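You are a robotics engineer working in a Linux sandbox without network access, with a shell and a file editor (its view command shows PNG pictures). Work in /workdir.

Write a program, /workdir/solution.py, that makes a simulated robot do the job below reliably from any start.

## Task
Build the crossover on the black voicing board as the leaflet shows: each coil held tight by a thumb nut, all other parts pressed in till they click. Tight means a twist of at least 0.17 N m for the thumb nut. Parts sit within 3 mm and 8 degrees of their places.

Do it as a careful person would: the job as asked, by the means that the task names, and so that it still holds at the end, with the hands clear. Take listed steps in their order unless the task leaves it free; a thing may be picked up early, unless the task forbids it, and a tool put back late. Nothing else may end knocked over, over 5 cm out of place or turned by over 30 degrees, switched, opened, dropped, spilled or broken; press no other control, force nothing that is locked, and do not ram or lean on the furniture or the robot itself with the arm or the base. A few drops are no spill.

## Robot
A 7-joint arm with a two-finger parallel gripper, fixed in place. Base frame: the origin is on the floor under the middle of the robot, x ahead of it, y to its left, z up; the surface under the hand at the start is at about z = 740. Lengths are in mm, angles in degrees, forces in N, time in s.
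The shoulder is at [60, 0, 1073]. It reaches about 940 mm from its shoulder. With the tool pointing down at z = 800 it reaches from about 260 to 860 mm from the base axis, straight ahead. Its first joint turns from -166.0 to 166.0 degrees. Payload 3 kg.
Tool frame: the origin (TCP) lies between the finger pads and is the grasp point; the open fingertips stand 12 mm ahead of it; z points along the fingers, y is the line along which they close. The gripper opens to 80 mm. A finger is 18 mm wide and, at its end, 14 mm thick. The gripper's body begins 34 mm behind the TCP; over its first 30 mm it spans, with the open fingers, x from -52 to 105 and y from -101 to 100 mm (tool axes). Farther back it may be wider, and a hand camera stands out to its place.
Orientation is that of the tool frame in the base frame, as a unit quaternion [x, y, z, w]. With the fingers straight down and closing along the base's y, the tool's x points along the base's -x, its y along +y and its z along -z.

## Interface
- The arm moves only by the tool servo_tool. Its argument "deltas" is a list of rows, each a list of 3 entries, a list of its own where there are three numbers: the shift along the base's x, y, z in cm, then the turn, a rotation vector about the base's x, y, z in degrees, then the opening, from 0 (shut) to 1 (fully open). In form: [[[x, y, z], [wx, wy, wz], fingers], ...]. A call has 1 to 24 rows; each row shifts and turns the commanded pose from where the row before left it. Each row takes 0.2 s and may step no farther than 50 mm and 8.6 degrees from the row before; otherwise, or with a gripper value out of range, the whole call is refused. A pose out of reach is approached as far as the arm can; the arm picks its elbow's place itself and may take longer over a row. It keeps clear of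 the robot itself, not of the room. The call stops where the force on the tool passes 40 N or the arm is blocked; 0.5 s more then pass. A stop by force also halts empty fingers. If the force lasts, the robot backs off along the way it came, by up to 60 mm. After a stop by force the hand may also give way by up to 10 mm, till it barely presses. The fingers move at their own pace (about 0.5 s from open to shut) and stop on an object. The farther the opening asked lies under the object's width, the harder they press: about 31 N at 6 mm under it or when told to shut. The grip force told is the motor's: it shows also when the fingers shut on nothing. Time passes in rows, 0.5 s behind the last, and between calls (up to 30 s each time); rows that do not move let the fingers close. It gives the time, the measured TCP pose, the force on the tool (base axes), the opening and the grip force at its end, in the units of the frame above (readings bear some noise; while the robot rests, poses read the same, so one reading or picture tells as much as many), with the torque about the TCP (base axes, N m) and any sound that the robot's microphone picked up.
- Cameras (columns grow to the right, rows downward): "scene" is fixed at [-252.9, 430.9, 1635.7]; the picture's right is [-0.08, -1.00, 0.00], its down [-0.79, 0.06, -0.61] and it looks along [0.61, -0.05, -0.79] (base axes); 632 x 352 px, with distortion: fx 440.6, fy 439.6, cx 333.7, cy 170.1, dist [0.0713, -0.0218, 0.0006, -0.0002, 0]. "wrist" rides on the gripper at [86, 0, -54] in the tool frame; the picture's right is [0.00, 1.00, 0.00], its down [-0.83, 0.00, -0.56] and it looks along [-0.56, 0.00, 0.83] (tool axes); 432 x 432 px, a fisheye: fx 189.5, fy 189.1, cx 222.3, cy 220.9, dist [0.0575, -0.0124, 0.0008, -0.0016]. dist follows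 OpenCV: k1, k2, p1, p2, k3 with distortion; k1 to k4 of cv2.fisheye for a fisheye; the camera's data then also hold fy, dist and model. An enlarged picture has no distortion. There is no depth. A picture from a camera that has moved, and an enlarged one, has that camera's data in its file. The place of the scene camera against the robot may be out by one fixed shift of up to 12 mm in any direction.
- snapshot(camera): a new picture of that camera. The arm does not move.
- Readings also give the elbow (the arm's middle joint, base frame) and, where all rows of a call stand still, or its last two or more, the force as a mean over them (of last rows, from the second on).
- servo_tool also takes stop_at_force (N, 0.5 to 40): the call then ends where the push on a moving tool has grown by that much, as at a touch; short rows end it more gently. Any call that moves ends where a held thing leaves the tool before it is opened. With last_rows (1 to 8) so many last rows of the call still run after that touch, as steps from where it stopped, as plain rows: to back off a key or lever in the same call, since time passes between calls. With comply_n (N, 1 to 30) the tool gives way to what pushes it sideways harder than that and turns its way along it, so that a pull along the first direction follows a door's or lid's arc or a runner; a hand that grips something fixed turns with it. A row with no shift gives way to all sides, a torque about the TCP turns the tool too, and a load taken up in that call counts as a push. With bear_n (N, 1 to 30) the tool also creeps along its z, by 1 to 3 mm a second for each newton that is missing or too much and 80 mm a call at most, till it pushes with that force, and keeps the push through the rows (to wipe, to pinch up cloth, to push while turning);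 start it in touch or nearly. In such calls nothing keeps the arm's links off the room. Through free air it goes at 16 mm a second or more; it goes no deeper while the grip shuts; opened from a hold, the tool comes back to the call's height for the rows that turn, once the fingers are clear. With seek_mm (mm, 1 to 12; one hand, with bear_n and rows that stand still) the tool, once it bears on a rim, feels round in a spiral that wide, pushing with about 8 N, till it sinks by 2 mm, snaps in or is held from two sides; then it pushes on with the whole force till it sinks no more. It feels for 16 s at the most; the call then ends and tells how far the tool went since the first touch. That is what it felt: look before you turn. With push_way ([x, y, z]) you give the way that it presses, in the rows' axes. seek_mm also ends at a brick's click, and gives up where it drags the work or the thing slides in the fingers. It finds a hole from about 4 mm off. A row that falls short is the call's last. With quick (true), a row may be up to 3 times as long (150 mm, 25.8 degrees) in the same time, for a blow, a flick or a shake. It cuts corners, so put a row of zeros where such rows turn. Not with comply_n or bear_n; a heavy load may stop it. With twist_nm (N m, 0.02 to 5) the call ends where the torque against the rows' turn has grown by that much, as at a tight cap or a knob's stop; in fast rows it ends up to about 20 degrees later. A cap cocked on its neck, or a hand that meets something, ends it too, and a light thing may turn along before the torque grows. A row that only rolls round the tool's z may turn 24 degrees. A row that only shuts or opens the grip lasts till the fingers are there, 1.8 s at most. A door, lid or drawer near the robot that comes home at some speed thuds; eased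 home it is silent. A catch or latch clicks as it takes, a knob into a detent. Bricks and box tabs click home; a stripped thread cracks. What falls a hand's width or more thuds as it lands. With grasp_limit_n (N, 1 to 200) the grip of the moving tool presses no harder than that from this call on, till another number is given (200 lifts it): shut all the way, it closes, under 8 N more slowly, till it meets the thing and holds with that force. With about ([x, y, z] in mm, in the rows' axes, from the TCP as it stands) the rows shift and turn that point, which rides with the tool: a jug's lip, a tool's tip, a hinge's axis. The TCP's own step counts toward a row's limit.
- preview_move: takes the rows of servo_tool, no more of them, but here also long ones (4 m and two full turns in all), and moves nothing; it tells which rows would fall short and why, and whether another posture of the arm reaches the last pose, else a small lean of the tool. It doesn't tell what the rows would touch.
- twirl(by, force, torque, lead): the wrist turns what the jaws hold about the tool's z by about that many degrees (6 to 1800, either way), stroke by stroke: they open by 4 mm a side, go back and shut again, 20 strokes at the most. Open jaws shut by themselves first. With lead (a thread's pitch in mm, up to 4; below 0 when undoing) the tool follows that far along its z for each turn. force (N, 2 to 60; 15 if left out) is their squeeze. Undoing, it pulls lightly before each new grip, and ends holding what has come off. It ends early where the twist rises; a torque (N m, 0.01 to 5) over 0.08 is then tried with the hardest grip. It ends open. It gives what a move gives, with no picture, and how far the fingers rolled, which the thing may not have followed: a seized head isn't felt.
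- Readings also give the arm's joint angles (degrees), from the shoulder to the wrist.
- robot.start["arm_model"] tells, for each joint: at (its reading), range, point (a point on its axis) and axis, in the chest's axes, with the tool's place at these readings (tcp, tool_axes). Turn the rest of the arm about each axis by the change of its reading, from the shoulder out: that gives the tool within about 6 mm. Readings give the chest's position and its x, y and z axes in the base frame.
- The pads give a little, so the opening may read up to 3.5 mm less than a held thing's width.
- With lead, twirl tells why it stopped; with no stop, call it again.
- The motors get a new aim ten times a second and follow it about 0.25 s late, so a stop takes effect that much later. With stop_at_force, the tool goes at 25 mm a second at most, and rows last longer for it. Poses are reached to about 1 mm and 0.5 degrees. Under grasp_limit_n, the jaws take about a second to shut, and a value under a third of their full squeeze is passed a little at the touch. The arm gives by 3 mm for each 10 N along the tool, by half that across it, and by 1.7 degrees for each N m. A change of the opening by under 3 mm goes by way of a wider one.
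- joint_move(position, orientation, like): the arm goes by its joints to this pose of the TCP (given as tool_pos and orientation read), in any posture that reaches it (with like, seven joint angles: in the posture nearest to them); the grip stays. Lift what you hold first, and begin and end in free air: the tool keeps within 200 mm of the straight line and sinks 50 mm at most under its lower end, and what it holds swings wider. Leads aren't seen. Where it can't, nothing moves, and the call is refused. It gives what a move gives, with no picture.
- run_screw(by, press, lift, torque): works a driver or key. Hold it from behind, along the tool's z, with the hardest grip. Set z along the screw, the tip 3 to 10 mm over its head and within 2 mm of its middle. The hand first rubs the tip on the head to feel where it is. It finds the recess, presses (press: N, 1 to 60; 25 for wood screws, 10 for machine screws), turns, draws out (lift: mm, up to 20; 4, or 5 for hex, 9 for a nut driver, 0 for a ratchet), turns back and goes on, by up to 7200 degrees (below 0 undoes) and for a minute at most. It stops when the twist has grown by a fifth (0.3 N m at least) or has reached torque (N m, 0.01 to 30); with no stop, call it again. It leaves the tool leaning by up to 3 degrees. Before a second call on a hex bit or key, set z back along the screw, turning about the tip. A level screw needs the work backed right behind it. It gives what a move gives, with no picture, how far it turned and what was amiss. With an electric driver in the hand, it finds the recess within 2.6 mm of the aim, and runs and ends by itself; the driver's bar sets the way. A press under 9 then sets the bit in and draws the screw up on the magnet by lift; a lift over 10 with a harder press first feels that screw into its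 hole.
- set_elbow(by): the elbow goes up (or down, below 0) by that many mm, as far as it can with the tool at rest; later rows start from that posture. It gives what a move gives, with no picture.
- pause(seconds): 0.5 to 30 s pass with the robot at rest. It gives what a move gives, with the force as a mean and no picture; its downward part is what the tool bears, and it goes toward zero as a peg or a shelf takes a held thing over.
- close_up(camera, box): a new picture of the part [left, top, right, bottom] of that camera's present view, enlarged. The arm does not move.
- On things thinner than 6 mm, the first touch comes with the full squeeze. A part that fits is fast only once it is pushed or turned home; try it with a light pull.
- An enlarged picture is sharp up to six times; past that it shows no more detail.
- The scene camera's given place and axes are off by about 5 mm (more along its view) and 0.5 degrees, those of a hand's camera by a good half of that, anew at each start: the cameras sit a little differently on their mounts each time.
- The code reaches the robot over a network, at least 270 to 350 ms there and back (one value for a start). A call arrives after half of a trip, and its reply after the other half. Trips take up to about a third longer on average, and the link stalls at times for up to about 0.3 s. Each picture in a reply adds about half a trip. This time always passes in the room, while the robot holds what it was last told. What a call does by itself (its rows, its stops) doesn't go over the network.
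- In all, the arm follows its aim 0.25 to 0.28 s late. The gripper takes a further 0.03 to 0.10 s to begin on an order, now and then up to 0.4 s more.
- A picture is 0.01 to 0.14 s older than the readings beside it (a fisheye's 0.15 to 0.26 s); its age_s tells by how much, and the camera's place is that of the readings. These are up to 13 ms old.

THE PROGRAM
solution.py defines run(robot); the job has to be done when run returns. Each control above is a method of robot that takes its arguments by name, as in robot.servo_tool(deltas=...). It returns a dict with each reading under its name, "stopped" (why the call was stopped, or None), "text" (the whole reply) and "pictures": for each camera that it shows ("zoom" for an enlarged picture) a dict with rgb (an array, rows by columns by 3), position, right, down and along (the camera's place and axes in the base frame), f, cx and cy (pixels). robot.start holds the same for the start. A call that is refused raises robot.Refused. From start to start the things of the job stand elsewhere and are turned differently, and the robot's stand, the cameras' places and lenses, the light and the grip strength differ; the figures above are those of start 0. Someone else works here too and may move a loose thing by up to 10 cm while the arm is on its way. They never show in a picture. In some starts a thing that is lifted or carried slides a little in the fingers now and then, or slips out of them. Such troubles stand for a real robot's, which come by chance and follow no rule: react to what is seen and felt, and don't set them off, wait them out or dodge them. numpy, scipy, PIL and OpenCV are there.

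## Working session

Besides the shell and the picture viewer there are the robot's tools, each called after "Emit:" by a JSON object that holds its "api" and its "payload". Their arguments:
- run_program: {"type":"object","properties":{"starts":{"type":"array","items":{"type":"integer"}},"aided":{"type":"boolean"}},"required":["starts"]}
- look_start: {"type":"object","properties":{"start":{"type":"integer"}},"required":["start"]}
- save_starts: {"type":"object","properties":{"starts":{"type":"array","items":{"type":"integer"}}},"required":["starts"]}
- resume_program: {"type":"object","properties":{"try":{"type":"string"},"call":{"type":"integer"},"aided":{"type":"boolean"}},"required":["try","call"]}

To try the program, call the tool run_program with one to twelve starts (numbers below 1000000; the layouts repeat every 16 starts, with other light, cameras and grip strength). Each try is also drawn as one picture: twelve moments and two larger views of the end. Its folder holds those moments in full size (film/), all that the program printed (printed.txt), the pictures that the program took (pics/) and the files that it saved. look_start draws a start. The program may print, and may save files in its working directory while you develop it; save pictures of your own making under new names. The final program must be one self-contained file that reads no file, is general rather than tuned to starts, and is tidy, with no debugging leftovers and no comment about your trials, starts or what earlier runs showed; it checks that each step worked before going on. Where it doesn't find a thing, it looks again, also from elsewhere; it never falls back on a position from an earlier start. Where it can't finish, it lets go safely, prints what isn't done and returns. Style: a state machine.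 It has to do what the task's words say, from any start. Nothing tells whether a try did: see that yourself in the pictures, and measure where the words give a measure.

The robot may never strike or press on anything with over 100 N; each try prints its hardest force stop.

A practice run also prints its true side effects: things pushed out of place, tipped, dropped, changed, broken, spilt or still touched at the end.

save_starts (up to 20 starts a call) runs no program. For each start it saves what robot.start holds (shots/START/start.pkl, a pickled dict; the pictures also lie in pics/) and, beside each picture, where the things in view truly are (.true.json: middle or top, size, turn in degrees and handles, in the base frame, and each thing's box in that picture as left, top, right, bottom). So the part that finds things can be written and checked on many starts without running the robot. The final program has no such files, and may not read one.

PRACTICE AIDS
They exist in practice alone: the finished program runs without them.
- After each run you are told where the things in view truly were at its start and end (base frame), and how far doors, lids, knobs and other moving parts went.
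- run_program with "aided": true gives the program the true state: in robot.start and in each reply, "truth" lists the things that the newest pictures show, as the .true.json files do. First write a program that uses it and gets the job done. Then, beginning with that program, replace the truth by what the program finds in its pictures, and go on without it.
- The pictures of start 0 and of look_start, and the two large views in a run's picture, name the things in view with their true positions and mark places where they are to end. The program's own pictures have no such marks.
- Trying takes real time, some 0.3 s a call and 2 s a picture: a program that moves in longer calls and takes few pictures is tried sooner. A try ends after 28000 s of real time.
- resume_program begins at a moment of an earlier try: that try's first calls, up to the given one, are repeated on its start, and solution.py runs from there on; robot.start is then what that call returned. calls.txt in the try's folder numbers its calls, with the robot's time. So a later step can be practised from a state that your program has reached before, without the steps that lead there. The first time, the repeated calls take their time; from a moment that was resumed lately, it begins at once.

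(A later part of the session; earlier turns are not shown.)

```bash
cd /workdir && cat src/i_job.py
```

```text
# ---------------------------------------------------------------- the job

TABLE_HEIGHT = 740
CALIBRATION = ((-80, 0, 10, 0), (80, 0, 10, 0), (0, -80, 15, 0), (80, -80, -10, 20),    # u, yaw, pitch, roll
               (-80, 0, -15, -20), (0, 85, 20, 0), (-80, 85, -5, 20), (80, 150, 0, -15))
SURVEY = ((-350, -95), (-350, 120), (-120, 120), (-120, -95), (120, -95), (120, 120), (340, 120), (340, -95))
SETBACKS = 16           # for one place, before the job is given up
UNSEEN = 22             # how far over the board's face a part that was not noticed may reach
PRESS = 16              # N
TIGHT = 0.26            # N m
THREAD, THREAD_PITCH = 6, 1.0
SNUG = 2.5              # the widest gap that may seem to be under a tight thumb nut


def outward(point):
    return heading(point - SHOULDER)


def upright(point, yaw):
    return pose(position=point) @ turn(Z, yaw) @ DOWN


class Job:
    """A state machine: each state is a method that does one step and returns the next state."""

    def __init__(self, robot):
        self.robot, self.arm = robot, Arm(robot)
        self.eyes, self.todo, self.bench = Eyes(self.arm), leaflet_steps(), None
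        self.part = self.planner = self.way = None      # the part being dealt with, and how
        self.grip = None                                # the tool's pose in the frame of the part that it holds
        self.astray = None                              # the kind of part that is being searched for
        self.dropped = set()                            # the kinds of parts that may have tumbled anywhere
        self.dismissed = []                             # matches that turned out to be no parts
        self.surveyed = self.clearing = self.fitting = self.tight = False
        self.setbacks = self.pushes = self.gap = 0

    def run(self):
        state = self.locate_board
        while state:
            try:
                state = state()
            except (Setback, self.robot.Refused, ValueError) as trouble:
                print(f"{state.__name__}: {trouble}")
                self.setbacks += 1
                state = self.recover if self.setbacks <= SETBACKS else self.finish

    @property
    def slot(self):
        return self.todo[0]

    @property
    def wanted(self):
        return [kind for kind in KINDS if any(slot.kind is kind for slot in self.todo)]

    @property
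    def clicked(self):
        return [part for part in self.bench.parts if part.slot and part.slot.clicks]

    @property
    def holding(self):
        return self.grip is not None and self.arm.width > 4

    # ---- moving and looking

    def cloud(self):
        """Points round the hand and what it holds, in the tool's frame."""
        held = [] if self.grip is None else [place(inverse(self.grip), self.part.kind.skin)]
        return np.vstack([HAND, fingers(1, max(self.arm.opening, self.arm.width) / 2)[::2], *held])

    def path(self, start, goal):
        return route(start, goal, self.bench.relief().widened(12).flooded(UNSEEN), self.cloud())

    def above(self, tool, clearance):
        """The pose over a tool pose at which the hand is clear of everything."""
        return raised(tool, max(self.bench.relief().widened(6).sinking(tool, self.cloud()), 0) + clearance)

    def travel(self, goal):
        stopped = self.arm.follow(self.path(self.arm.pose, goal), step=22 if self.holding else 36, still=2)
        if stopped:
            raise Setback(stopped)

    def withdraw(self):
        """Takes the hand up and back into free air."""
        _, azimuth, _, twist, _, _ = posture(self.arm.pose)
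        self.travel(posed(np.array([[430, azimuth, -70, np.clip(twist, -45, 135), 0, 0]]))[0])

    def limber_up(self):
        """Sees to it that the joints have room to all sides."""
        if self.arm.drift > (15 if self.setbacks else 35):
            self.withdraw()
            self.arm.unwind()

    def look(self, *asked):
        """Views of points; each is asked for as point, radius, distance, yaw and perhaps the hand's lean."""
        views = []
        for target, radius, *viewpoint in asked:
            self.limber_up()
            for tool in self.eyes.viewpoints(self.bench, target, *viewpoint)[:30:3]:
                if self.arm.reaches(self.path(self.arm.pose, tool)):
                    self.travel(tool)
                    views.append(self.eyes.zoom(target, radius))
                    break
        if not views:
            raise Setback("there is no way to look there")
        return views

    def note(self, views, centre, radius):
        """Puts what some views show near a point in the place of what was known there."""
        def near(points, slack=0):
            return np.linalg.norm(points[..., :2] - centre[:2], axis=-1) < radius + slack

        def credible(part):
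            doubted = any(part.overlaps(other) and part.score < other.score + 0.12 for other in self.dismissed)
            return part.score > (FAINT if part.kind is self.astray else LIKELY) and not doubted

        def gone(part):
            foot = self.bench.ground(part.frame[None, :3, 3])
            plain = near(foot[0]) and any(len(open_tiles(self.bench, view, foot)) for view in views)
            return any(map(part.overlaps, seen)) or (plain and not any(map(part.overlaps, glimpsed)))

        tiles = self.bench.tiles()
        glimpsed = scan(self.bench, views, tiles[near(tiles, 35)], self.wanted, self.dropped)
        seen = [part for part in glimpsed if near(part.frame[:3, 3], 15) and credible(part)]
        self.bench.parts = seen + [part for part in self.bench.parts if part.slot or not gone(part)]

    def dismiss(self):
        """Forgets the part in question, and distrusts what looks like it there if it was only poorly seen."""
        self.bench.parts = [part for part in self.bench.parts if part is not self.part]
        if self.part.score < 0.3:
            self.dismissed.append(self.part)

    def legs_in_sight(self, yaw):
        """Looks at the part in question from around a direction, and turns its pose to where its legs show."""
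        part, centre = self.part, self.part.frame[:3, 3]
        views = self.look(*((centre, 40, 170, yaw + side, -10) for side in (-50, 50)))
        frame = refine([Sight(view, centre, res=0.5) for view in views], part.kind, part.frame, (2, 2, 2, 5, 5, 5), legs=False)
        score, turned = find_legs(views, part.kind, frame)
        part.frame = turned if score > 0.2 else frame
        return score > 0.2

    def release(self, opening):
        self.arm.grip(opening)
        self.grip = None
        self.arm.follow([raised(self.arm.pose, 35)], step=9, still=1)

    # ---- states: getting to know the bench

    def locate_board(self):
        cameras = ["scene"]
        if self.setbacks:
            self.arm.follow([raised(self.arm.pose, 1120 - self.arm.height)])
            lookout = np.array([380, (-50, 50, 0)[self.setbacks % 3], 1120 - SHOULDER[2], 0, 0, 0])
            self.arm.follow(list(posed(np.linspace(posture(self.arm.pose), lookout, 8))), still=2)
            cameras.append("wrist")
        views = [View(self.robot.snapshot(camera=camera)["pictures"][camera]) for camera in cameras]
        board, _ = max((find_board(view, (350, 0, TABLE_HEIGHT + BOARD[2]), (500, 800), range(0, 360, 3), 4) for view in views),
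                       key=lambda found: found[1])
        self.bench = Bench(board)
        view, = self.look((board[:3, 3], 260, 420, heading(board[:3, 1]) + 80, 5))
        board, score = find_board(view, board[:3, 3], (70, 70), heading(board[:3, 0]) + span(-6, 6, 1), 2)
        if score < 0.3:
            raise Setback("the board is not where it seemed to be")
        self.bench = Bench(board)
        return self.calibrate

    def calibrate(self):
        board = self.bench.board
        views = self.look(*((place(board, (u, 25, 0)), 125, 240, heading(board[:3, 1]) + yaw, *lean) for u, yaw, *lean in CALIBRATION))
        board, mount, misfit = calibrate(views, board)
        if misfit > 0.4:
            raise Setback("the board's marks do not fit")
        self.bench, self.eyes.mount = Bench(board), mount
        return self.survey

    def survey(self):
        bench, yaw = self.bench, 50 * (self.setbacks % 3)
        views = self.look(*((point, 170, 380, outward(point) + yaw, 4) for point in place(bench.table, np.c_[SURVEY, [0] * 8])))
        if not self.surveyed:
            self.eyes.balance(views, bench)
        if bench.leaflet is None:
            foot = place(bench.table, spread(60, 180, 0, 0) + 190 * Y)
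            leaflet, score = find_leaflet([view for view in views if view.shows(foot).any()] or views, bench.table)
            bench.leaflet = leaflet if score > 0.4 else None
            bench.rebuild()
        self.note(views, bench.board[:3, 3], 1000)
        self.surveyed = True
        return self.choose

    def look_around(self):
        centre = self.bench.ground(self.part.frame[:3, 3])
        self.note(self.look(*((centre, 150, 320, outward(centre) + yaw) for yaw in (-40, 40))), centre, 125)
        return self.choose

    # ---- states: taking a part

    def choose(self):
        if self.arm.clicks < len(self.clicked):
            return self.press
        if not self.todo:
            return self.finish
        bench, kind = self.bench, self.slot.kind
        strays = [part for part in bench.loose() if bench.on_board(part) and part.certain]
        self.part = max(strays or bench.loose(kind), key=lambda part: part.score, default=None)
        if self.part is None:
            raise Setback(f"no {kind.name} is in sight")
        self.clearing = self.part.kind is not kind
        return self.inspect

    def inspect(self):
        bench, kind, centre = self.bench, self.part.kind, self.part.frame[:3, 3]
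        views = self.look(*((centre, 80, 190, outward(centre) + yaw + 25 * (self.setbacks % 3)) for yaw in (-45, 45)))
        self.note(views, centre, 55)
        parts = [part for part in bench.loose(kind) if apart(part.frame, self.part.frame) < 30]
        self.part = max(parts, key=lambda part: part.score, default=self.part)
        for part in [self.part] + bench.neighbours(self.part, 25):
            if part is self.part or all(view.shows(part.frame[:3, 3], 30) for view in views):
                tumbled = part.kind in (*self.dropped, ROUND_CAPACITOR)
                part.score, part.frame = locate(views, part.kind, part.frame, bench.ground(part.frame[:3, 3]), tumbled)
        if self.part.score < 0.2 or not bench.allows(kind, self.part.frame):
            self.dismiss()
            raise Setback(f"the {kind.name} is not where it seemed to be")
        bench.parts = [self.part] + [part for part in bench.parts if part.slot or not part.overlaps(self.part)]
        return self.find_legs if kind.pitch else self.find_print if kind.label and kind in self.dropped else self.plan

    def find_print(self):
        """Tells which way up a part lies that is alike on several sides but for the print on its top."""
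        kind, centre = self.part.kind, self.part.frame[:3, 3]
        alike = self.part.frame @ turn(X, np.arange(0, 360, 180 if kind.body.round else 90))
        *open_sides, underside = sorted(alike, key=lambda frame: -frame[2, 2])

        def shows_print(frame):
            viewpoint = (outward(centre) + 45, 0) if frame[2, 2] > 0.9 else (heading(-frame[:3, 2]), -20)
            return printed(*self.look((centre, 42, 170, *viewpoint)), kind, frame)

        self.part.frame = next(filter(shows_print, open_sides), underside)
        return self.plan

    def find_legs(self):
        """Tells which way a capacitor's legs point; one that stands on the tray and shows none has them in its holes."""
        part, centre = self.part, self.part.frame[:3, 3]
        if abs(part.frame[2, 2]) > 0.95:
            on_table = centre[2] - part.kind.body.half[2] < self.bench.table[2, 3] + 3
            seen = (on_table or part.kind in self.dropped) and self.legs_in_sight(outward(centre))
            along = (self.bench.board if part.kind.body.round and not seen else part.frame)[:3, 0]
            legs_up = on_table or (seen and part.frame[2, 2] < 0)
            part.frame = pose(position=centre) @ turn(Z, heading(along)) @ turn(X, 180 * legs_up)
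            return self.plan
        for _ in range(3):
            top = part.frame[:3, 2]
            if not self.legs_in_sight(heading(top)):
                part.frame = part.frame @ turn(X, 180)
            elif top @ part.frame[:3, 2] > 0:
                return self.plan
        raise Setback(f"the legs of the {part.kind.name} are not to be seen")

    def plan(self):
        part = self.part
        seats = next(slot for slot in self.todo if slot.kind is part.kind).seats(self.bench.board)
        self.planner = Planner(self.bench, part)
        self.limber_up()
        direct = () if self.clearing else self.planner.ways(part.frame, seats)
        for self.fitting, ways in ((True, direct), (False, self.planner.ways_aside(seats))):
            for self.way in islice(ways, 14):
                start, goal = part.frame @ self.way.grip, self.way.goal @ self.way.grip
                there, onward = self.path(self.arm.pose, start), self.path(raised(start, 40), raised(goal, 40))
                if not any(map(self.arm.balks_at, (start, goal))) and self.arm.reaches([*there[1::2], *onward[1::2], goal]):
                    return self.pick
        return self.make_room

    def make_room(self):
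        others = self.bench.neighbours(self.part, 60)
        self.setbacks += 1
        if not others or self.setbacks > SETBACKS:
            raise Setback(f"there is no way to take the {self.part.kind.name}")
        self.part, self.clearing = others[self.setbacks // 4 % len(others)], True
        return self.inspect

    def pick(self):
        arm, part, way = self.arm, self.part, self.way
        tool = part.frame @ way.grip
        arm.opening = opening = min(self.planner.opening(tool, way.width), WIDEST)
        over = self.above(tool, 10)
        self.travel(over)
        arm.settle(over)
        if arm.feel(tool[2, 3] - arm.height, 6):
            raise Setback("the fingers met something")
        arm.settle(tool)
        off = inverse(arm.pose) @ tool
        arm.grip(0)
        if not (way.width if self.fitting else 2 * part.kind.body.half.min()) - 3.5 < arm.width < way.width + 2:
            self.dismiss()
            raise Setback(f"the fingers closed to {arm.width} mm on the {part.kind.name}")
        if arm.feel(12, 15):
            arm.grip(opening)
            self.dismiss()
            raise Setback(f"the {part.kind.name} does not come up freely")
        self.grip = way.grip @ inverse(nudged(np.eye(4), np.r_[off[:3, 3] * (1, 0, 1), rotvec(off) * Y]))
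        self.bench.parts.remove(part)
        self.pushes = 0
        return self.carry if self.fitting else self.set_down

    # ---- states: fitting it

    def carry(self):
        arm, kind = self.arm, self.part.kind
        self.travel(self.above(self.way.goal @ self.grip, 16))
        if not self.holding:
            raise Setback(f"the {kind.name} has slipped out")
        expected = arm.pose @ inverse(self.grip)
        score, frame = in_hand(self.eyes.zoom(expected[:3, 3], 42), kind, expected)
        grip = inverse(frame) @ arm.pose if score > 0.2 else self.grip
        tool, kept = self.way.goal @ grip, apart(grip, self.grip) < 2 and turned_by(grip, self.grip) < 3
        fits = kept or (np.isfinite(effort(tool[None])[0]) and self.planner.opening(raised(tool, 2), self.way.width))
        if abs(arm.width - self.way.width) > 4 or not fits:
            raise Setback(f"the {kind.name} has slid in the fingers and needs a new grip")
        self.grip = grip
        return self.insert

    def insert(self):
        arm, slot = self.arm, self.slot
        tool, clicks = self.way.goal @ self.grip, arm.clicks

        def height():
            return arm.height - tool[2, 3]

        def home():
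            return arm.clicks > clicks if slot.clicks else height() < 3 + THREAD * (slot.kind is NUT)

        arm.settle(raised(tool, height()))
        if not arm.feel(slot.entry + 4 - height(), 4):
            arm.settle(raised(tool, height()))
            arm.feel(-height() - 1, 4, step=2)
        if slot.clicks and home():
            arm.bear(8)
        for force, seek in ((8, 4), (8, 4), (PRESS, 0)):
            if self.holding and not home():
                arm.bear(force, **({"seek_mm": seek + 2 * self.pushes} if seek else {}))
        if not self.holding:
            raise Setback(f"the {slot.kind.name} has slipped out")
        if not home():
            self.pushes += 1
            if self.pushes > 2:
                raise Setback(f"the {slot.kind.name} does not go in")
            arm.follow([raised(arm.pose, slot.entry + 4)], step=4)
            return self.carry
        self.part.frame, self.part.slot, self.tight = self.way.goal, slot, False
        self.bench.parts.append(self.part)
        self.release(self.planner.opening(self.way.goal @ self.way.grip, self.way.width))
        return self.check

    def check(self):
        """Looks whether a part that gives no click sits on its seat."""
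        if self.slot.clicks:
            return self.advance
        kind, seat = self.part.kind, self.part.frame
        highest = THREAD + 3 if kind is NUT else 3.5
        score, self.gap = height_over([self.eyes.zoom(seat[:3, 3], 42)], kind, seat)
        if score < LIKELY or self.gap > (SNUG if self.tight else highest):
            over = seat[:3, 3] + Z * (kind.body.half[2] + 4)
            views = self.look(*((over, 50, 190, outward(over) + yaw) for yaw in (-45, 45)))
            score, self.gap = height_over(views, kind, seat)
        if score < LIKELY - 0.05 or self.gap > highest:
            self.bench.parts.remove(self.part)
            self.part.slot, self.astray = None, kind
            raise Setback(f"the {kind.name} is not on its seat")
        return self.tighten if kind is NUT and (self.gap > SNUG or not self.tight) else self.advance

    def tighten(self):
        arm, stud = self.arm, self.slot.seat(self.bench.board)[:3, 3] + 8 * Z
        arm.opening, height, stopped = 36, np.clip(self.gap - 1, 1, THREAD), None
        over = upright(stud + 26 * Z, outward(stud) + 45)
        self.limber_up()
        self.travel(over)
        arm.settle(over)
        if arm.feel(stud[2] + height - arm.height, 6):
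            raise Setback("the fingers met something")
        if self.tight:
            self.tight = False
            arm.call("twirl", by=-240, force=30, lead=-THREAD_PITCH)
            raise Setback("the thumb nut bound before it met the coil")
        for _ in range(5):
            arm.settle(upright(stud + height * Z, heading(arm.pose[:3, 1]) - 90))
            stopped = arm.call("twirl", by=720, force=25, torque=TIGHT, lead=THREAD_PITCH)
            arm.opening, height = arm.width, max(height - 2 * THREAD_PITCH, 1)
            if stopped:
                break
        self.tight = "torque asked for" in (stopped or "")
        if not self.tight:
            raise Setback("the thumb nut is not tight yet")
        self.release(36)
        return self.check

    def press(self):
        """Presses on the fitted parts with the fingertips, the latest first, till the one that came loose clicks again."""
        arm = self.arm
        for part in reversed(self.clicked):
            if arm.clicks < len(self.clicked):
                top = part.frame[:3, 3] + Z * (part.kind.body.half[2] + PAD[2])
                over = upright(top + 12 * Z, outward(top) + 45)
                arm.opening = 0
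                self.limber_up()
                self.travel(over)
                arm.settle(over)
                if not arm.feel(-18, 4):
                    self.bench.parts.remove(part)
                    self.todo.insert(0, part.slot)
                    self.astray = part.kind
                    raise Setback(f"the {part.kind.name} is not to be felt at {part.slot.name}")
                arm.bear(PRESS)
                arm.follow([over], step=6)
        arm.clicks = len(self.clicked)
        return self.choose

    def advance(self):
        print(f"{self.slot.name}: the {self.slot.kind.name} is in place")
        self.todo.pop(0)
        self.bench.parts = [part for part in self.bench.parts if part.slot or (part.kind in self.wanted and part.certain)]
        self.part, self.astray, self.dismissed, self.setbacks = None, None, [], 0
        return self.choose

    def set_down(self):
        arm, part, tool = self.arm, self.part, self.way.goal @ self.way.grip
        over = self.above(tool, 16)
        self.travel(over)
        if not self.holding:
            raise Setback(f"the {part.kind.name} has slipped out")
        arm.settle(over)
        if not arm.feel(tool[2, 3] - arm.height + 5, 3):
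            arm.feel(tool[2, 3] - arm.height + max(self.bench.relief().sinking(tool, HAND) + 1, -6), 3, step=1.5)
        if part.kind.pitch and self.way.goal[2, 2] > 0.95 and arm.height > tool[2, 3] + 3:
            arm.bear(6, seek_mm=4)
        part.frame = self.way.goal
        self.bench.parts.append(part)
        self.release(self.planner.opening(tool, self.way.width))
        self.setbacks += 1
        if self.setbacks > SETBACKS:
            raise Setback(f"the {part.kind.name} will not lie so that it can be fitted")
        return self.choose

    # ---- states: trouble, and the end

    def recover(self):
        """Frees the hand, then goes to see what the trouble has left."""
        arm, part, lost = self.arm, self.part, self.grip is not None
        if not self.surveyed:
            return self.locate_board
        if lost or self.setbacks > 2:
            self.astray = part.kind if part else self.todo[0].kind if self.todo else None
        self.dropped |= {self.astray} - {None}
        if self.holding:
            arm.feel(15, 15)
            self.way.goal = part.frame
            return self.set_down
        self.release(36 if part and part.kind is NUT and part.slot else arm.width + 6 * (arm.opening == 0))
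        if part and part.slot:
            return self.check
        return self.survey if lost or not part else self.look_around

    def finish(self):
        arm = self.arm
        with suppress(Setback, self.robot.Refused):
            if self.holding:
                arm.feel(TABLE_HEIGHT - arm.height, 3)
                self.release(arm.width + 10)
            if self.surveyed:
                self.withdraw()
        for slot in self.todo:
            print(f"not done: the {slot.kind.name} at {slot.name}")


def run(robot):
    Job(robot).run()
```

```bash
cd /workdir && cat src/f_arm.py src/g_plan.py
```

```text
# ---------------------------------------------------------------- the arm

SHOULDER = np.array([60, 0, 1073])
DOWN = turn(Y, 180)
WIDEST = 80
HAND = np.vstack([solid.skin(12) for solid in HAND_BODY] + [CAMERA_BODY, WRIST])


class Setback(Exception):
    """A step did not come out as it should have."""


def fingers(width, play):
    """Points round all that the fingers sweep as they close on a width from so much play on each side."""
    return np.vstack([Solid(2 * s.half + Y * (play - 1), s.centre).skin(4.5) for s in finger_solids(width + play + 1)])


def posture(tool):
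    """Tool poses as radius, azimuth and height from the shoulder, then twist and lean against that azimuth."""
    x, y, z = np.moveaxis(tool[..., :3, 3] - SHOULDER, -1, 0)
    azimuth = np.degrees(np.arctan2(y, x))
    local = (turn(Z, -azimuth) @ tool)[..., :3, :3]
    lean = unit(np.cross(-Z, local[..., 2])) * angle(-Z, local[..., 2])[..., None]
    twist = wrap(heading((rotation(-lean) @ local)[..., 1]) - 90, -135)
    return np.stack([np.hypot(x, y), azimuth, z, twist, lean[..., 0], lean[..., 1]], -1)


def posed(postures):
    local = pose(rotation(postures[:, [4, 5, 5]] * (1, 1, 0)), postures[:, [0, 0, 2]] * (1, 0, 1))
    return shift(*SHOULDER) @ turn(Z, postures[:, 1]) @ local @ turn(Z, postures[:, 3]) @ DOWN


def strain(tool):
    """How near the arm is to a limit at tool poses, with its elbow up: 0 at ease, over 1 out of reach."""
    x, z = tool[..., :3, 0], tool[..., :3, 2]
    flange = tool[..., :3, 3] - 207 * z - SHOULDER
    forearm = out = unit(flange * (1, 1, 0))
    for _ in range(2):
        side = unit(forearm + 0.6 * out - dot(forearm + 0.6 * out, z) * z)
        wrist = flange - 88 * side
        reach = np.linalg.norm(wrist, axis=-1, keepdims=True)
        dip = np.arccos(np.clip((47624 + reach ** 2) / (785.6 * reach), -1, 1)) + 0.21 - np.arcsin(wrist[..., 2:] / reach)
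        forearm = out * np.cos(dip) - Z * np.sin(dip)
    bend = np.degrees(np.arctan2(dot(forearm, side), dot(forearm, z)))
    twist = wrap(np.degrees(np.arctan2(dot(np.cross(x, side), -z), dot(-x, side))), -135)
    roll = angle(side, out - dot(out, z) * z)[..., None]
    limits = ((reach - 648) / 60, (282 - reach) / 60, (4 - bend) / 30, (roll - 60) / 45, (twist - 150) / 50, (-60 - twist) / 50)
    return reduce(np.maximum, limits, 0)[..., 0]


def route(start, goal, relief, cloud, headroom=16):
    """Poses that lead up from a start, round the robot's base over all that is in the way, and down to a goal."""
    ends, shares, options = posture(np.array([start, goal])), np.linspace(0, 1, 33), []
    for inward in (0, 70, 140, 220, -60):
        path = ends[0] + np.outer(shares, ends[1] - ends[0])
        path[:, 0] -= inward * np.sin(np.pi * shares)
        height = np.max(path[:, 2] + relief.sinking(posed(path), cloud)) + headroom
        path[:, 2] = np.linspace(*np.maximum(ends[:, 2], height), len(path))
        poses = posed(path[::4])
        options.append((path[:, 2].mean() + 0.15 * abs(inward) + 100 * np.maximum(strain(poses) - 0.8, 0).sum(), poses))
    poses = min(options, key=lambda option: option[0])[1]
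    return [poses[0], *poses, poses[-1], goal]


def between(start, goal, step):
    """Evenly spaced poses after a start, up to a goal; a row of the arm each."""
    change = np.r_[goal[:3, 3] - start[:3, 3], rotvec(goal @ inverse(start))]
    count = int(max(apart(start, goal) / step, turned_by(start, goal) / 7.5)) + 1
    return list(nudged(start, np.outer(np.arange(1, count + 1) / count, change)))


class Arm:
    """The robot's controls; every move starts from the measured pose."""

    def __init__(self, robot):
        self.robot, self.reading, self.opening = robot, robot.start, WIDEST
        self.clicks = 0         # parts heard to click in, less those heard to come loose
        self.balked = []        # poses that the arm did not get to

    @property
    def pose(self):
        return pose(Rotation.from_quat(self.reading["orientation"]).as_matrix(), self.reading["tool_pos"])

    @property
    def height(self):
        return self.reading["tool_pos"][2]

    @property
    def width(self):
        return self.reading["gripper_width"]

    @property
    def drift(self):
        """How far the upper arm has rolled, as it does bit by bit while the tool is steered."""
        return abs(self.reading["joint angles"][2])

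    def ask(self, control, **arguments):
        reply = getattr(self.robot, control)(**arguments)
        heard = str(reply.get("heard"))
        self.clicks += heard.count("snap") - heard.count("pop")
        return reply

    def call(self, control, **arguments):
        """Returns why the call was stopped, if it was."""
        self.reading = self.ask(control, **arguments)
        return self.reading["stopped"]

    def rows(self, poses):
        return [[((b[:3, 3] - a[:3, 3]) / 10).tolist(), rotvec(b @ inverse(a)).tolist(), self.opening / WIDEST]
                for a, b in zip([self.pose, *poses], poses)]

    def follow(self, corners, step=36, still=0, **options):
        """Goes straight from corner to corner; returns why it stopped early, if it did."""
        poses = [p for a, b in zip([self.pose, *corners], corners) for p in between(a, b, step)]
        rows = self.rows(poses + poses[-1:] * still)
        for first in range(0, len(rows), 24):
            if self.call("servo_tool", deltas=rows[first:first + 24], **options):
                return self.reading["stopped"]
            if "out of reach" in self.reading["text"] and apart(self.pose, poses[min(first + 23, len(poses) - 1)]) > 25:
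                self.balk(corners[-1])
        return None

    def balk(self, goal):
        self.balked.append(goal)
        raise Setback("the hand did not get to its place")

    def balks_at(self, tool):
        return any(apart(tool, goal) < 100 and turned_by(tool, goal) < 20 for goal in self.balked)

    def reaches(self, corners):
        """Whether the arm could pass through these poses."""
        try:
            return "would fall short" not in self.ask("preview_move", deltas=self.rows(corners))
        except self.robot.Refused:
            return False

    def unwind(self):
        """Takes the drift out of the joints, in free air and with the tool pointing down."""
        _, azimuth, _, twist, _, _ = posture(self.pose)
        _, shoulder, roll, elbow, _, wrist, _ = self.reading["joint angles"]
        like = [azimuth, shoulder * np.cos(np.radians(roll)), 0, elbow, 0, wrist, -twist]
        with suppress(self.robot.Refused):
            self.call("joint_move", position=self.reading["tool_pos"], orientation=self.reading["orientation"],
                      like=np.round(like, 1).tolist())

    def settle(self, goal):
        """Takes up what a move has left to go, as far as the arm's steps of 1 mm and half a degree allow."""
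        for _ in range(4):
            error = np.r_[goal[:3, 3] - self.pose[:3, 3], rotvec(goal @ inverse(self.pose))]
            error[abs(error) < 0.6] = 0
            if not error.any():
                return
            if self.follow([nudged(self.pose, error)], step=4, still=1, stop_at_force=8):
                raise Setback("the hand met something")
        if apart(self.pose, goal) > 2.5 or turned_by(self.pose, goal) > 2.5:
            self.balk(goal)

    def feel(self, rise, force, step=4):
        """Moves straight up or down until it meets a force; returns whether it did."""
        return bool(self.follow([raised(self.pose, rise)], step, stop_at_force=force))

    def grip(self, opening):
        self.opening = min(opening, WIDEST)
        self.call("servo_tool", deltas=self.rows([self.pose]))

    def bear(self, force, **options):
        """Presses straight down with a force."""
        return self.call("servo_tool", deltas=self.rows([self.pose] * 8), bear_n=force, push_way=[0, 0, -1], **options)


# ---------------------------------------------------------------- planning a grip

@dataclass
class Way:
    """A way to take a part to a goal: the tool's pose in the part's frame, and the width between the fingers."""
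    grip: np.ndarray
    width: float
    goal: np.ndarray


def grips_across(kind, axis):
    """Tool poses that close along an axis of a part, the width there, and how poor a hold each one gives."""
    hold, ahead = kind.hold or kind.body, X if abs(axis[2]) > 0.5 else -Z
    across = pose(np.array([np.cross(axis, ahead), axis, ahead]).T)
    spins, offsets = turn(Y, np.arange(0, 360, 7.5)), grid(span(-12, 12, 4), [0], span(-20, 0, 2))
    local = (spins[:, None] @ pose(position=offsets)).reshape(-1, 4, 4)
    face = spread(1.5, 27, 0, 27)
    near, far = hold.crossing(place(across, face), axis)
    width = np.max(far - near)
    pad = Solid((2 * PAD[0] - 2, 1, PAD[2] - PAD[1] - 3), Z * (PAD[1] + PAD[2] - 1) / 2)
    touched = face[far - near > width - 0.15]
    contact = np.concatenate([pad.holds(place(inverse(spin), touched) - offsets[:, None]).mean(1) for spin in spins])
    contact /= contact.max()
    faults = 3 * (1 - contact) + 4 * (contact < 0.3) + np.tile(np.sum((offsets / (6, 1, 10)) ** 2, 1), len(spins))
    good = (contact > 0.2) & (place(inverse(across @ local), kind.skin)[..., 2].min(1) > PALM + 4)
    if kind.pitch and abs(axis[2]) > 0.5:
        across, width, faults = shift(z=-LEG / 2) @ across, width + LEG, faults + 8
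    return across @ local[good], np.full(good.sum(), round(width, 1)), faults[good]


def grips(kind, up):
    """All grips of a part that lies with a given direction up."""
    if not kind.body.round:
        sets = [grips_across(kind, side * axis) for axis in (X, Y, Z)[:2 if kind.pitch else 3] for side in (1, -1)]
    else:
        tools, widths, faults = grips_across(kind, unit(np.cross(up, Z)) if abs(up[2]) < 0.98 else X)
        sets = [(turn(Z, roll) @ tools, widths, faults) for roll in range(0, 360, 15)]
        sets += [grips_across(kind, Z), grips_across(kind, -Z)]
    return [np.concatenate(column) for column in zip(*sets)]


def next_rests(kind, was):
    """The directions that a part could have up when it is put down again, the better ones first."""
    if not kind.body.round:
        sides = [side * axis for axis in (Y, X) for side in (1, -1) if axis @ kind.body.half < 3 * kind.body.half.min()]
    elif abs(was[2]) > 0.98:
        sides = list(circle(8))
    else:
        sides = list(rotation(np.outer(range(-90, 90, 15), Z)) @ unit(was * (1, 1, 0)))
    sides.sort(key=lambda side: round(angle(side, was)))
    if kind in BOX_CAPACITORS and abs(was[1]) > 0.9:        # from lying flat it gets onto its end only by way of its top
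        sides.insert(0, -Z)
    ups = sides if kind.pitch else [Z] if was[2] > 0.8 else [Z, *sides]
    return [up for up in ups if angle(up, was) < 125]


def effort(tools):
    """What it costs the arm to be at tool poses and to lift from them; endless where it cannot."""
    lean, slant = angle(tools[..., :3, 2], -Z), abs(tools[..., 2, 1])
    costs, usable = np.full(lean.shape, np.inf), (lean < 68) & (slant < 0.3)
    load = np.maximum(strain(tools[usable]), strain(raised(tools[usable], 70)))
    costs[usable] = np.where(load < 1, 2 * load ** 2, np.inf)
    return costs + (lean / 25) ** 2 + (slant / 0.15) ** 2


class Room:
    """Tells where the hand fits, with some play between the fingers and the part and some margin to the rest."""

    def __init__(self, relief, play, margin):
        self.play, self.margin, self.near, self.far = play, margin, relief.widened(margin), relief.widened(3 * margin + 2)

    def fits(self, tools, widths):
        fit = np.zeros(len(tools), bool)
        for width in np.unique(widths):
            fit[widths == width] = self.near.sinking(tools[widths == width], fingers(width, self.play)) < -1.6
        fit[fit] = self.far.sinking(tools[fit], HAND) < -1.5 - self.margin
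        return fit


class Planner:
    """Finds ways to move one part among all the others."""

    def __init__(self, bench, part):
        self.bench, self.part, self.relief = bench, part, bench.relief(without=part)
        self.roomy, self.tight = Room(self.relief, 5, 3), Room(self.relief, 2.5, 1)
        self.grips, self.widths, self.faults = grips(part.kind, part.frame[2, :3])

    def crowding(self, tools, widths):
        costs = np.where(self.tight.fits(tools, widths), 2.0, np.inf)
        tight = np.flatnonzero(costs == 2)
        costs[tight[self.roomy.fits(tools[tight], widths[tight])]] = 0
        return costs

    def opening(self, tool, width):
        """How far the fingers may open at a pose, or None if they do not fit there."""
        rooms = [room for room in (self.roomy, self.tight) if room.fits(tool[None], np.array([width]))[0]]
        return width + 2 * rooms[0].play if rooms else None

    def ways(self, start, goals, skew=0):
        """Yields ways from a pose to any of some goals, the better ones first, each turned unlike those before.

        With a skew the fingers close that far askew to the part, which will do to get it out of a tight place.
        """
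        tools, widths = turn(start[2, :3], skew) @ self.grips, self.widths + 0.4 * abs(skew)
        picks = self.faults + effort(start @ tools)
        tools, widths, picks = (column[np.isfinite(picks) & (widths < WIDEST - 10)] for column in (tools, widths, picks))
        totals, crowded, given = np.array([picks + effort(goal @ tools) for goal in goals]), np.full(len(tools), np.nan), []
        order = np.argsort(totals, None)[:np.isfinite(totals).sum()]
        for batch in np.split(order, range(2000, len(order), 2000)):
            goal, grip = np.unravel_index(batch, totals.shape)
            fresh = np.unique(grip[np.isnan(crowded[grip])])
            crowded[fresh] = self.crowding(start @ tools[fresh], widths[fresh])
            goal, grip = goal[np.isfinite(crowded[grip])], grip[np.isfinite(crowded[grip])]
            ends = goals[goal] @ tools[grip]
            costs = totals[goal, grip] + crowded[grip] + self.crowding(ends, widths[grip])
            for i in np.argsort(costs)[:np.isfinite(costs).sum()]:
                if all(turned_by(tools[grip[i]], a) + turned_by(ends[i], b) > 25 for a, b in given):
                    given.append((tools[grip[i]], ends[i]))
                    yield Way(tools[grip[i]], widths[grip[i]], goals[goal[i]])

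    def free_spots(self):
        """A few places on the table or the tray with nothing near them, handy for the arm and near the part."""
        points = self.bench.ground(place(self.bench.board, grid(*(span(low + 60, high - 60, 10) for low, high in zip(*TABLE)), [0])))
        local = place(self.bench.back, points)
        rim = (local[:, None] + circle(12) * 40).reshape(-1, 3)
        level = (abs(self.relief.depth(rim)) < 1).reshape(len(local), -1).all(1) & (local[:, 2] < -1)
        costs = sum(self.relief.widened(margin).depth(local).clip(0, 20) * weight for margin, weight in ((48, 100), (70, 4)))
        costs = costs + abs(np.linalg.norm(points[:, :2] - SHOULDER[:2], axis=1) - 500) + 2000 * ~level
        costs = costs + 0.4 * np.linalg.norm(points - self.part.frame[:3, 3], axis=1)
        for _ in range(3):
            best = points[costs.argmin()]
            if costs.min() < 1000:
                yield best
            costs[np.linalg.norm(points - best, axis=1) < 90] = np.inf

    def ways_down(self, rests, point):
        """Yields ways to leave the part on a point in one of some turns, or so near to one that it falls into it."""
        kind, now = self.part.kind, self.part.frame
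        was, up = now[2, :3], rests[0, 2, :3]
        yield from islice(self.ways(now, resting(kind, rests, point)), 3)
        axis = unit(np.cross(was, up))
        if angle(was, up) > 45 and not (kind.body.round and abs(axis[2]) > 0.9):
            topples = heading(np.max(kind.hull @ np.array([up, np.cross(axis, up)]).T, 0))
            goals = resting(kind, rests @ turn(axis, min(topples - 14, 30)), point)
            yield from islice(self.ways(now, goals), 3)
            if kind is NUT:                                 # the fingers cannot lean far on it, so the hand needs more room
                yield from islice(self.ways(now, raised(goals, 12)), 3)

    def ways_aside(self, seats):
        """Yields ways to put the part down elsewhere; first those that leave it ready to go to a seat."""
        kind, now = self.part.kind, self.part.frame
        spots, yaws, fallback = list(self.free_spots()), turn(Z, np.arange(0, 360, 30)), []
        for up, point in product(next_rests(kind, now[2, :3]), spots):
            rests = yaws @ upended(up)
            ways = list(islice(self.ways_down(rests, point), 2))
            fallback += ways
            ready = [bool(ways) and any(self.ways(goal, seats)) for goal in resting(kind, rests, point)]
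            if any(ready):
                yield from self.ways_down(rests[ready], point)
        yield from fallback[:4]
        for skew, point in product((20, -20, 40, -40), spots[:1]):
            yield from islice(self.ways(now, resting(kind, yaws @ now, point), skew), 2)
```

```bash
cd /workdir && cat src/d_match.py src/e_bench.py
```

```text
# ---------------------------------------------------------------- finding parts

SURE, LIKELY, FAINT = 0.42, 0.25, 0.14       # ratings of a match


class Sight:
    """A view prepared for matching: how well each pixel fits each slant of edge, and each paint."""
    SLANTS = 12

    def __init__(self, view, target, res=0.75, held=False):
        self.view, self.held = view, held
        self.scale = min(1.0, view.grain(target) / res)
        self.res = view.grain(target) / self.scale
        self.image = cv2.resize(view.image, None, fx=self.scale, fy=self.scale, interpolation=cv2.INTER_AREA)
        dx, dy = (cv2.Sobel(blur(self.image, 0.7), cv2.CV_32F, *order, scale=0.125) for order in ((1, 0), (0, 1)))
        cos, sin = np.sum(dx * dx - dy * dy, -1), np.sum(2 * dx * dy, -1)
        power = np.hypot(cos, sin) + 1e-9
        sharp = np.maximum(np.sqrt(power) - 0.8 * blur(np.sqrt(power), 2.5), 0)
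        self.sharp = sharp / (sharp + 0.01)
        cos, sin = (blur(part * self.sharp / power, 0.8) for part in (cos, sin))
        slants = np.arange(self.SLANTS) * 2 * np.pi / self.SLANTS
        self.edges = np.stack([cos * np.cos(a) + sin * np.sin(a) for a in slants]).astype(np.float32)
        self.painted = {}

    def standing_out(self, operation, width):
        kernel = np.ones((int(width / self.res) | 1,) * 2, np.uint8)
        return cv2.morphologyEx(blur(self.image[..., 0], 1), operation, kernel)

    def paint(self, paint):
        if paint not in self.painted:
            colour, tint = np.array([paint.red, paint.blue], np.float32), self.image[..., 1:]
            share = np.clip(tint @ colour / (colour @ colour), 0.6, 1.5)
            spread = (0.16 if paint.dark else 0.06) + 0.2 * np.linalg.norm(colour) * share
            fit = np.exp(-np.sum((tint - share[..., None] * colour) ** 2, -1) / spread ** 2 / 2)
            if paint.dark and not self.held:
                fit *= np.clip((self.standing_out(cv2.MORPH_BLACKHAT, 43) - 0.55) / 0.3, 0, 1)
            if paint.pale and not self.held:
                fit *= np.clip((self.standing_out(cv2.MORPH_TOPHAT, 24) - 0.05) / 0.08, 0, 1)
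            if paint.shiny:
                glint = np.clip((self.standing_out(cv2.MORPH_TOPHAT, 30) - 0.1) / 0.15, 0, 1)
                fit = np.maximum(fit, glint * cv2.dilate(blur(fit, 1), np.ones((int(24 / self.res) | 1,) * 2, np.uint8)))
            self.painted[paint] = fit
        return self.painted[paint]

    def cells(self, pixels):
        """Indices into a flattened map."""
        column, row = np.rint((pixels + 0.5) * self.scale - 0.5).astype(np.int64).T
        return (row * self.image.shape[1] + column).T

    def visible(self, kind, frames, local):
        """Base-frame points and whether each is in sight, for points of a part at several poses."""
        eye, points = self.view.pose[:3, 3], place(frames, local)
        seen = ~kind.hides(local, place(inverse(frames), [eye])) & self.view.shows(points)
        return points, seen & ~self.view.behind_fingers(points) if self.held else seen

    def outline(self, kind, frames, legs=True):
        """Points of a part's edges, their pixels, the normals there and their weights."""
        local, pieces = kind.outline(place(inverse(frames), [self.view.pose[:3, 3]]), legs)
        points, seen = self.visible(kind, frames, local)
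        pixels = self.view.project(points)
        along = self.view.project(place(frames, local + pieces)) - pixels
        return points, pixels, unit(along[..., ::-1] * (1, -1)), seen * np.linalg.norm(along, axis=-1)

    def scores(self, kind, frames, offsets, legs=True):
        """For each pose and each offset from it, how well all four sides and all paints fit: 0 to about 0.8."""
        eye, middle = self.view.pose[:3, 3], frames[:, :3, 3].mean(0)
        moves = self.cells(self.view.project(middle + offsets) - self.view.project(middle) + 0.5 / self.scale - 0.5)

        def sums(values, cells, weights):
            return np.array([w[..., used] @ values.take(c[used, None] + moves, mode="clip") for c, w, used
                             in zip(cells, weights.astype(np.float32), weights.any(1))])

        _, pixels, normals, weights = self.outline(kind, frames, legs)
        outward = heading(normals) + 180 * (np.sum(normals * (pixels - self.view.project(frames[:, None, :3, 3])), -1) < 0)
        main = np.angle(np.sum(weights * np.exp(4j * np.radians(outward)), 1, keepdims=True), deg=True) / 4
        weights = weights[:, None] * (np.rint((outward - main) / 90)[:, None] % 4 == np.arange(4)[:, None])
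        weights *= self.view.grain(middle)
        slant = np.rint(outward / 180 * self.SLANTS).astype(int) % self.SLANTS
        lengths = weights.sum(2, keepdims=True) + 1e-6
        sides = np.maximum(sums(self.edges, self.cells(pixels) + slant * self.sharp.size, weights) / lengths, 0)
        score = np.exp(np.sum(np.log(sides + 0.05) * lengths ** 0.5, 1) / np.sum(lengths ** 0.5, 1)) - 0.05
        score *= np.minimum(lengths.sum(1) / (3 * kind.body.half.sum()), 1)
        for paint, local in kind.paints.items():
            points, seen = self.visible(kind, frames, local[:, :3])
            facing = np.sum(unit(eye - points) * (place(frames, local[:, :3] + local[:, 3:]) - points), -1)
            weights = (seen * np.maximum(facing - 0.2, 0))[:, None]
            share = (sums(self.paint(paint), self.cells(self.view.project(points)), weights) + 0.3) / (weights.sum(2, keepdims=True) + 0.5)
            score *= np.minimum(share[:, 0] / 0.6, 1)
        return score


def spread(step, *reaches):
    """Offsets on a grid that reaches so far along each axis."""
    return grid(*(span(-reach, reach, step) for reach in reaches))


def match(sights, kind, frames, offsets, legs=True):
    """The rating and the pose of the best of some poses, each tried at all offsets."""
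    scores = np.mean([sight.scores(kind, frames, offsets, legs) for sight in sights], 0)
    best, offset = np.unravel_index(scores.argmax(), scores.shape)
    return scores.max(), pose(position=offsets[offset]) @ frames[best]


def rating(sights, kind, frame, legs=True):
    return float(np.mean([sight.scores(kind, frame[None], np.zeros((1, 3)), legs) for sight in sights]))


def refine(sights, kind, frame, slack, axes=np.eye(3), legs=True, reaches=(2.0, 1.2, 0.7, 0.5)):
    """Pulls a pose onto the nearest edges; slack says how far it may shift along and turn about the axes."""
    basis, state = np.kron(np.eye(2), axes) * slack, np.zeros(6)
    for reach in reaches:
        now, system, pull = nudged(frame, basis @ state), np.eye(6), -state
        for sight in sights:
            view = sight.view
            points, pixels, normals, weights = (a[0] for a in sight.outline(kind, now[None], legs))
            size = view.grain(now[:3, 3])
            steps = np.linspace(-reach, reach, 21) * max(1, size / 0.35)
            profile = pixels[:, None] + normals[:, None] * steps[:, None] / size
            strength = np.linalg.norm(sample(view.image, profile + normals[:, None] * 0.8)
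                                      - sample(view.image, profile - normals[:, None] * 0.8), axis=-1)
            tops = (strength[:, 1:-1] >= strength[:, :-2]) & (strength[:, 1:-1] > strength[:, 2:])
            worth = tops * strength[:, 1:-1] / (strength[:, 1:-1] + 0.06) * np.exp(-(steps[1:-1] / steps[-1]) ** 2)
            gaps, trust = steps[1:-1][worth.argmax(1)], worth.max(1) ** 2 * weights * size / 0.5
            moves = np.stack([(basis[:3, k] + np.cross(np.radians(basis[3:, k]), points - now[:3, 3])) for k in range(6)])
            slopes = np.sum((view.project(points + moves * 1e-3) - pixels) * normals, -1).T * size * 1e3
            system, pull = system + slopes.T @ (slopes * trust[:, None]), pull + slopes.T @ (gaps * trust)
        state = state + np.linalg.solve(system, pull)
    return nudged(frame, basis @ state)


def upended(up):
    """The least turn that brings a direction of a part to the top."""
    return turn(unit(np.cross(up, Z)) if abs(up[2]) < 0.999 else X, angle(up, Z))


def resting(kind, turns, point, legs=True):
    """Poses with these turns whose lowest point lies on the level of a point."""
    skin = kind.skin if legs else kind.hull
    return pose(turns[..., :3, :3], point - np.multiply.outer(np.min(turns[..., 2, :3] @ skin.T, -1), Z))


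def rest_turns(kind, ups, step=10):
    turns = []
    for up in ups:
        level = abs(up[2]) > 0.999
        turns += [turn(Z, yaw) @ upended(up) for yaw in ([0] if level and kind.body.round else range(0, 180 if level else 360, step))]
    return np.array(turns)


def spot(sight, kind, turns, tiles, least):
    """Rated poses of all parts of a kind that a view shows on some tiles, which are 40 mm wide."""
    probes = tiles[:, None] + spread(4, 20, 20, 0) + Z * kind.body.half[2]
    cells, shown = sight.cells(sight.view.project(probes)), sight.view.shows(probes)
    promising = (blur(sight.paint(next(iter(kind.paints))), 2).take(cells, mode="clip") * shown).max(1) > 0.45
    found = []
    for tile in tiles[promising]:
        score, frame = match([sight], kind, resting(kind, turns, tile, legs=False), spread(1.5, 22, 22, 0), legs=False)
        if score > least / 2:
            around = about_origin(frame, turn(Z, span(-6, 6, 3)))
            found.append(match([sight], kind, around, spread(1, 5, 5, 0), legs=False))
    return [(score, frame) for score, frame in found if score > least]


def polish(sights, kind, frame, axes, ways, steps):
    """Climbs to the best rating by turns about some axes and shifts along some ways, in ever smaller steps."""
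    for step in steps:
        turns = pose(rotation(spread(1, *[1] * len(axes)) @ np.reshape(axes, (-1, 3)) * step * 3)) if len(axes) else np.eye(4)[None]
        offsets = spread(1, *[3] * len(ways)) @ np.array(ways) * step / 2
        frame = match(sights, kind, about_origin(frame, turns), offsets, legs=False)[1]
    return frame


def any_turn(kind):
    """Turns of a part to all sides, about 14 degrees apart."""
    index = np.arange(220)
    height = 1 - (index + 0.5) / 110
    ups = np.c_[np.sqrt(1 - height[:, None] ** 2) * np.c_[np.cos(2.4 * index), np.sin(2.4 * index)], height]
    tilts = inverse(np.array([upended(up) for up in ups]))
    return (tilts[:, None] @ turn(Z, [0] if kind.body.round else np.arange(0, 180, 15))).reshape(-1, 4, 4)


def locate(views, kind, frame, floor, tumbled):
    """The rating and the exact pose of a part that two views show near a pose: upright on a floor, unless tumbled."""
    sights, ups = [Sight(view, frame[:3, 3], 0.5) for view in views], kind.rests if tumbled else [Z]
    frame = match(sights, kind, resting(kind, rest_turns(kind, ups, 6), floor, legs=False), spread(1, 9, 9, 0), legs=False)[1]
    nearby = pose(position=spread(4, 8, 8, 0))[:, None] @ about_origin(frame, turn(Z, span(-4, 4, 1)))
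    frame = match(sights, kind, nearby.reshape(-1, 4, 4), spread(0.5, 2, 2, 0), legs=False)[1]
    flat = refine(sights, kind, frame, (3, 3, 0, 0, 0, 8), legs=False)
    score = rating(sights, kind, flat, legs=False)
    if not tumbled or (score > SURE and (flat[2, 2] > 0.99 or not kind.body.round)):
        return score, flat
    coarse, middle = [Sight(view, floor, res=1.4) for view in views], np.r_[frame[:2, 3], floor[2] + kind.body.half.min() + 6]
    starts = [match(coarse, kind, pose(turns[:, :3, :3], middle), spread(2, 12, 12, 14), legs=False)
              for turns in np.array_split(any_turn(kind), 10)]
    starts = [flat] + [start for _, start in sorted(starts, key=lambda start: -start[0])[:4]]
    frames = [refine(sights, kind, polish(sights, kind, start, [X, Y, Z], [X, Y, Z], (2, 1.4, 1, 0.6)), (3, 3, 3, 8, 8, 8), legs=False)
              for start in starts]
    rated = [(rating(sights, kind, frame, legs=False) - 0.06, frame) for frame in frames]
    return max([(score, flat)] + rated, key=lambda pair: pair[0])


def find_legs(views, kind, frame):
    """How well the legs of a part that lies on its side are seen, and its pose with the legs where they are."""
    turns = turn(Z, np.arange(0, 180, 3) if kind.body.round else [0])
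    frames = np.concatenate([frame @ turns, frame @ turn(X, 180) @ turns])
    legs = Kind("legs", kind.body, [kind.body], {}, [], pitch=kind.pitch)
    fits = 0
    for view in views:
        sight = Sight(view, frame[:3, 3], res=0.35)
        local = np.concatenate([leg.flanks(place(inverse(frames), [view.pose[:3, 3]]), 0.7) for leg in kind.legs], 1)
        points, seen = sight.visible(legs, frames, local)
        pixels = view.project(points)
        slant = np.rint((heading(view.project(place(frames, local + Z)) - pixels) + 90) / 180 * Sight.SLANTS).astype(int)
        cells = sight.cells(pixels[:, None] + spread(1, 2, 2)[:, None] * 0.3 / view.grain(frame[:3, 3]))
        fit = sight.edges.take(cells + (slant % Sight.SLANTS * sight.sharp.size)[:, None], mode="clip")
        fits = fits + np.sum(fit * seen[:, None], 2).max(1) / (seen.sum(1) + 10) / len(views)
    return fits.max(), frames[fits.argmax()]


def printed(view, kind, frame):
    """Whether a view shows print on what would be the top of a part at a pose."""
    sight = Sight(view, frame[:3, 3], res=0.35)
    cells = sight.cells(view.project(place(frame, kind.label.points)))
    return np.mean(sight.standing_out(cv2.MORPH_BLACKHAT, 2.5).take(cells, mode="clip") > 0.07) > 0.4 * kind.label.ink


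def find_leaflet(views, table):
    """The pose of the leaflet's sheet, which leans back behind the board, and its rating."""
    sights = [Sight(view, table[:3, 3], res=2.5) for view in views]
    leans = turn(Z, span(-21, 21, 3)) @ turn(X, 90 - LEAFLET_LEAN)
    found = [match(sights, LEAFLET, table @ shift(u, v) @ leans, spread(3, 12, 12, 0))
             for u, v in grid(span(-168, 168, 24), span(130, 298, 24))]
    frame = refine(sights, LEAFLET, max(found, key=lambda f: f[0])[1], (9, 9, 0, 0, 0, 3), reaches=(3, 2, 1, 1))
    return frame, rating(sights, LEAFLET, frame) * len(sights)

# ---------------------------------------------------------------- what stands where

@dataclass(eq=False)
class Part:
    kind: Kind
    frame: np.ndarray
    score: float = 1.0
    slot: Slot = None

    @property
    def certain(self):
        return bool(self.slot or self.score > LIKELY)

    def gap(self, other):
        """The least distance between this part and another."""
        return cKDTree(place(self.frame, self.kind.skin)).query(place(other.frame, other.kind.skin))[0].min()

    def overlaps(self, other):
        """Whether the two would fill much of the same room."""
        return any(b.kind.body.holds(place(inverse(b.frame) @ a.frame, a.kind.hull * 0.7)).mean() > 0.1
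                   for a, b in ((self, other), (other, self)) if apart(a.frame, b.frame) < 60)


class Relief:
    """The height of all things over the bench, on a 1 mm grid in the board's frame."""
    CORNER, SHAPE = np.array([-770, -430]), (1000, 1400)

    def __init__(self, board, heights=None):
        self.board, self.back = board, inverse(board)
        self.heights = np.full(self.SHAPE, -BOARD[2], np.float32) if heights is None else heights

    def stamp(self, solid, frame):
        corners = place(self.back @ frame, solid.centre + solid.half * np.array(list(product((-1, 1), repeat=3))))
        low, high = (np.clip(np.rint(edge(corners[:, :2], 0)) - self.CORNER, 0, np.flip(self.SHAPE) - 1).astype(int)
                     for edge in (np.min, np.max))
        cells = grid(range(low[0], high[0] + 1), range(low[1], high[1] + 1))
        local = inverse(frame) @ self.board
        near, far = solid.crossing(place(local, np.c_[cells + self.CORNER, np.zeros(len(cells))]), -local[:3, 2], 0.2)
        column, row = cells[near < far].T
        self.heights[row, column] = np.maximum(self.heights[row, column], -near[near < far])

    def widened(self, margin):
        return Relief(self.board, cv2.dilate(self.heights, cv2.getStructuringElement(cv2.MORPH_ELLIPSE, (2 * margin + 1,) * 2)))

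    def flooded(self, level):
        return Relief(self.board, np.maximum(self.heights, level))

    def depth(self, points):
        """How far points, given in the board's frame, lie under the relief."""
        cells = np.clip(np.rint(points[..., :2] - self.CORNER).astype(int), 0, np.flip(self.SHAPE) - 1)
        return self.heights[cells[..., 1], cells[..., 0]] - points[..., 2]

    def sinking(self, frames, cloud):
        """How far a cloud of points must rise at each pose to be clear; below 0 it is clear by that much."""
        if frames.ndim > 2 and len(frames) > 100:
            return np.concatenate([self.sinking(some, cloud) for some in np.array_split(frames, len(frames) // 50)])
        return self.depth(place(self.back @ frames, cloud)).max(-1)


class Bench:
    def __init__(self, board):
        self.board, self.leaflet, self.parts = board, None, []
        self.rebuild()

    def rebuild(self):
        self.back, self.table = inverse(self.board), raised(self.board, -BOARD[2])
        self.fixed = Relief(self.board)
        for solid in fixtures():
            self.fixed.stamp(solid, self.board)
        if self.leaflet is None:
            self.fixed.stamp(Solid((900, 307, 400), (0, 153.5, -200)), self.table @ shift(y=110) @ turn(X, 90 - LEAFLET_LEAN))
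        else:
            self.fixed.stamp(Solid((429, 310, 200), (0, 153.5, -98)), self.leaflet)

    def relief(self, without=None):
        relief = Relief(self.board, self.fixed.heights.copy())
        for part in self.parts:
            for solid in [part.kind.body, *part.kind.legs] * (part is not without and part.certain):
                relief.stamp(solid, part.frame)
        return relief

    def loose(self, kind=None):
        return [part for part in self.parts if part.slot is None and kind in (None, part.kind)]

    def neighbours(self, part, gap):
        """The loose parts within a gap of one, the nearest first."""
        return sorted((other for other in self.loose() if other is not part and other.certain and part.gap(other) < gap), key=part.gap)

    def ground(self, points):
        """The points of the table, the tray or the board that lie under some points."""
        local = place(self.back, points) * (1, 1, 0) - Z * BOARD[2]
        for solid in fixtures()[:2]:
            over = (abs(local - solid.centre)[..., :2] < solid.half[:2]).all(-1)
            local[..., 2] = np.where(over, solid.centre[2] + solid.half[2], local[..., 2])
        return place(self.board, local)

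    def tiles(self):
        return self.ground(place(self.board, grid(*(span(low + 15, high - 15, 40) for low, high in zip(*TABLE)), [0])))

    def hides(self, points, eye):
        """Whether the leaflet or a fitted part stands between some points and an eye."""
        hidden = np.zeros(points.shape[:-1], bool)
        screens = [(part.kind, part.frame) for part in self.parts if part.slot] + [(LEAFLET, self.leaflet)]
        for kind, frame in screens:
            if frame is not None:
                hidden |= kind.body.hides(place(inverse(frame), points), place(inverse(frame), eye), 1)
        return hidden

    def on_board(self, part):
        return (abs(place(self.back, part.frame[:3, 3])[:2]) < np.divide(BOARD[:2], 2)).all()

    def allows(self, kind, frame):
        """Whether a loose part could be there: on the table and inside nothing that is fixed or fitted."""
        at = place(self.back, frame[:3, 3])[:2]
        inside = self.fixed.depth(place(self.back @ frame, kind.hull)) > 5
        fitted = any(apart(frame, part.frame) < part.kind.body.half.min() + 6 for part in self.parts if part.slot)
        return (at > TABLE[0]).all() and (at < TABLE[1]).all() and inside.mean() < 0.08 and not fitted
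```

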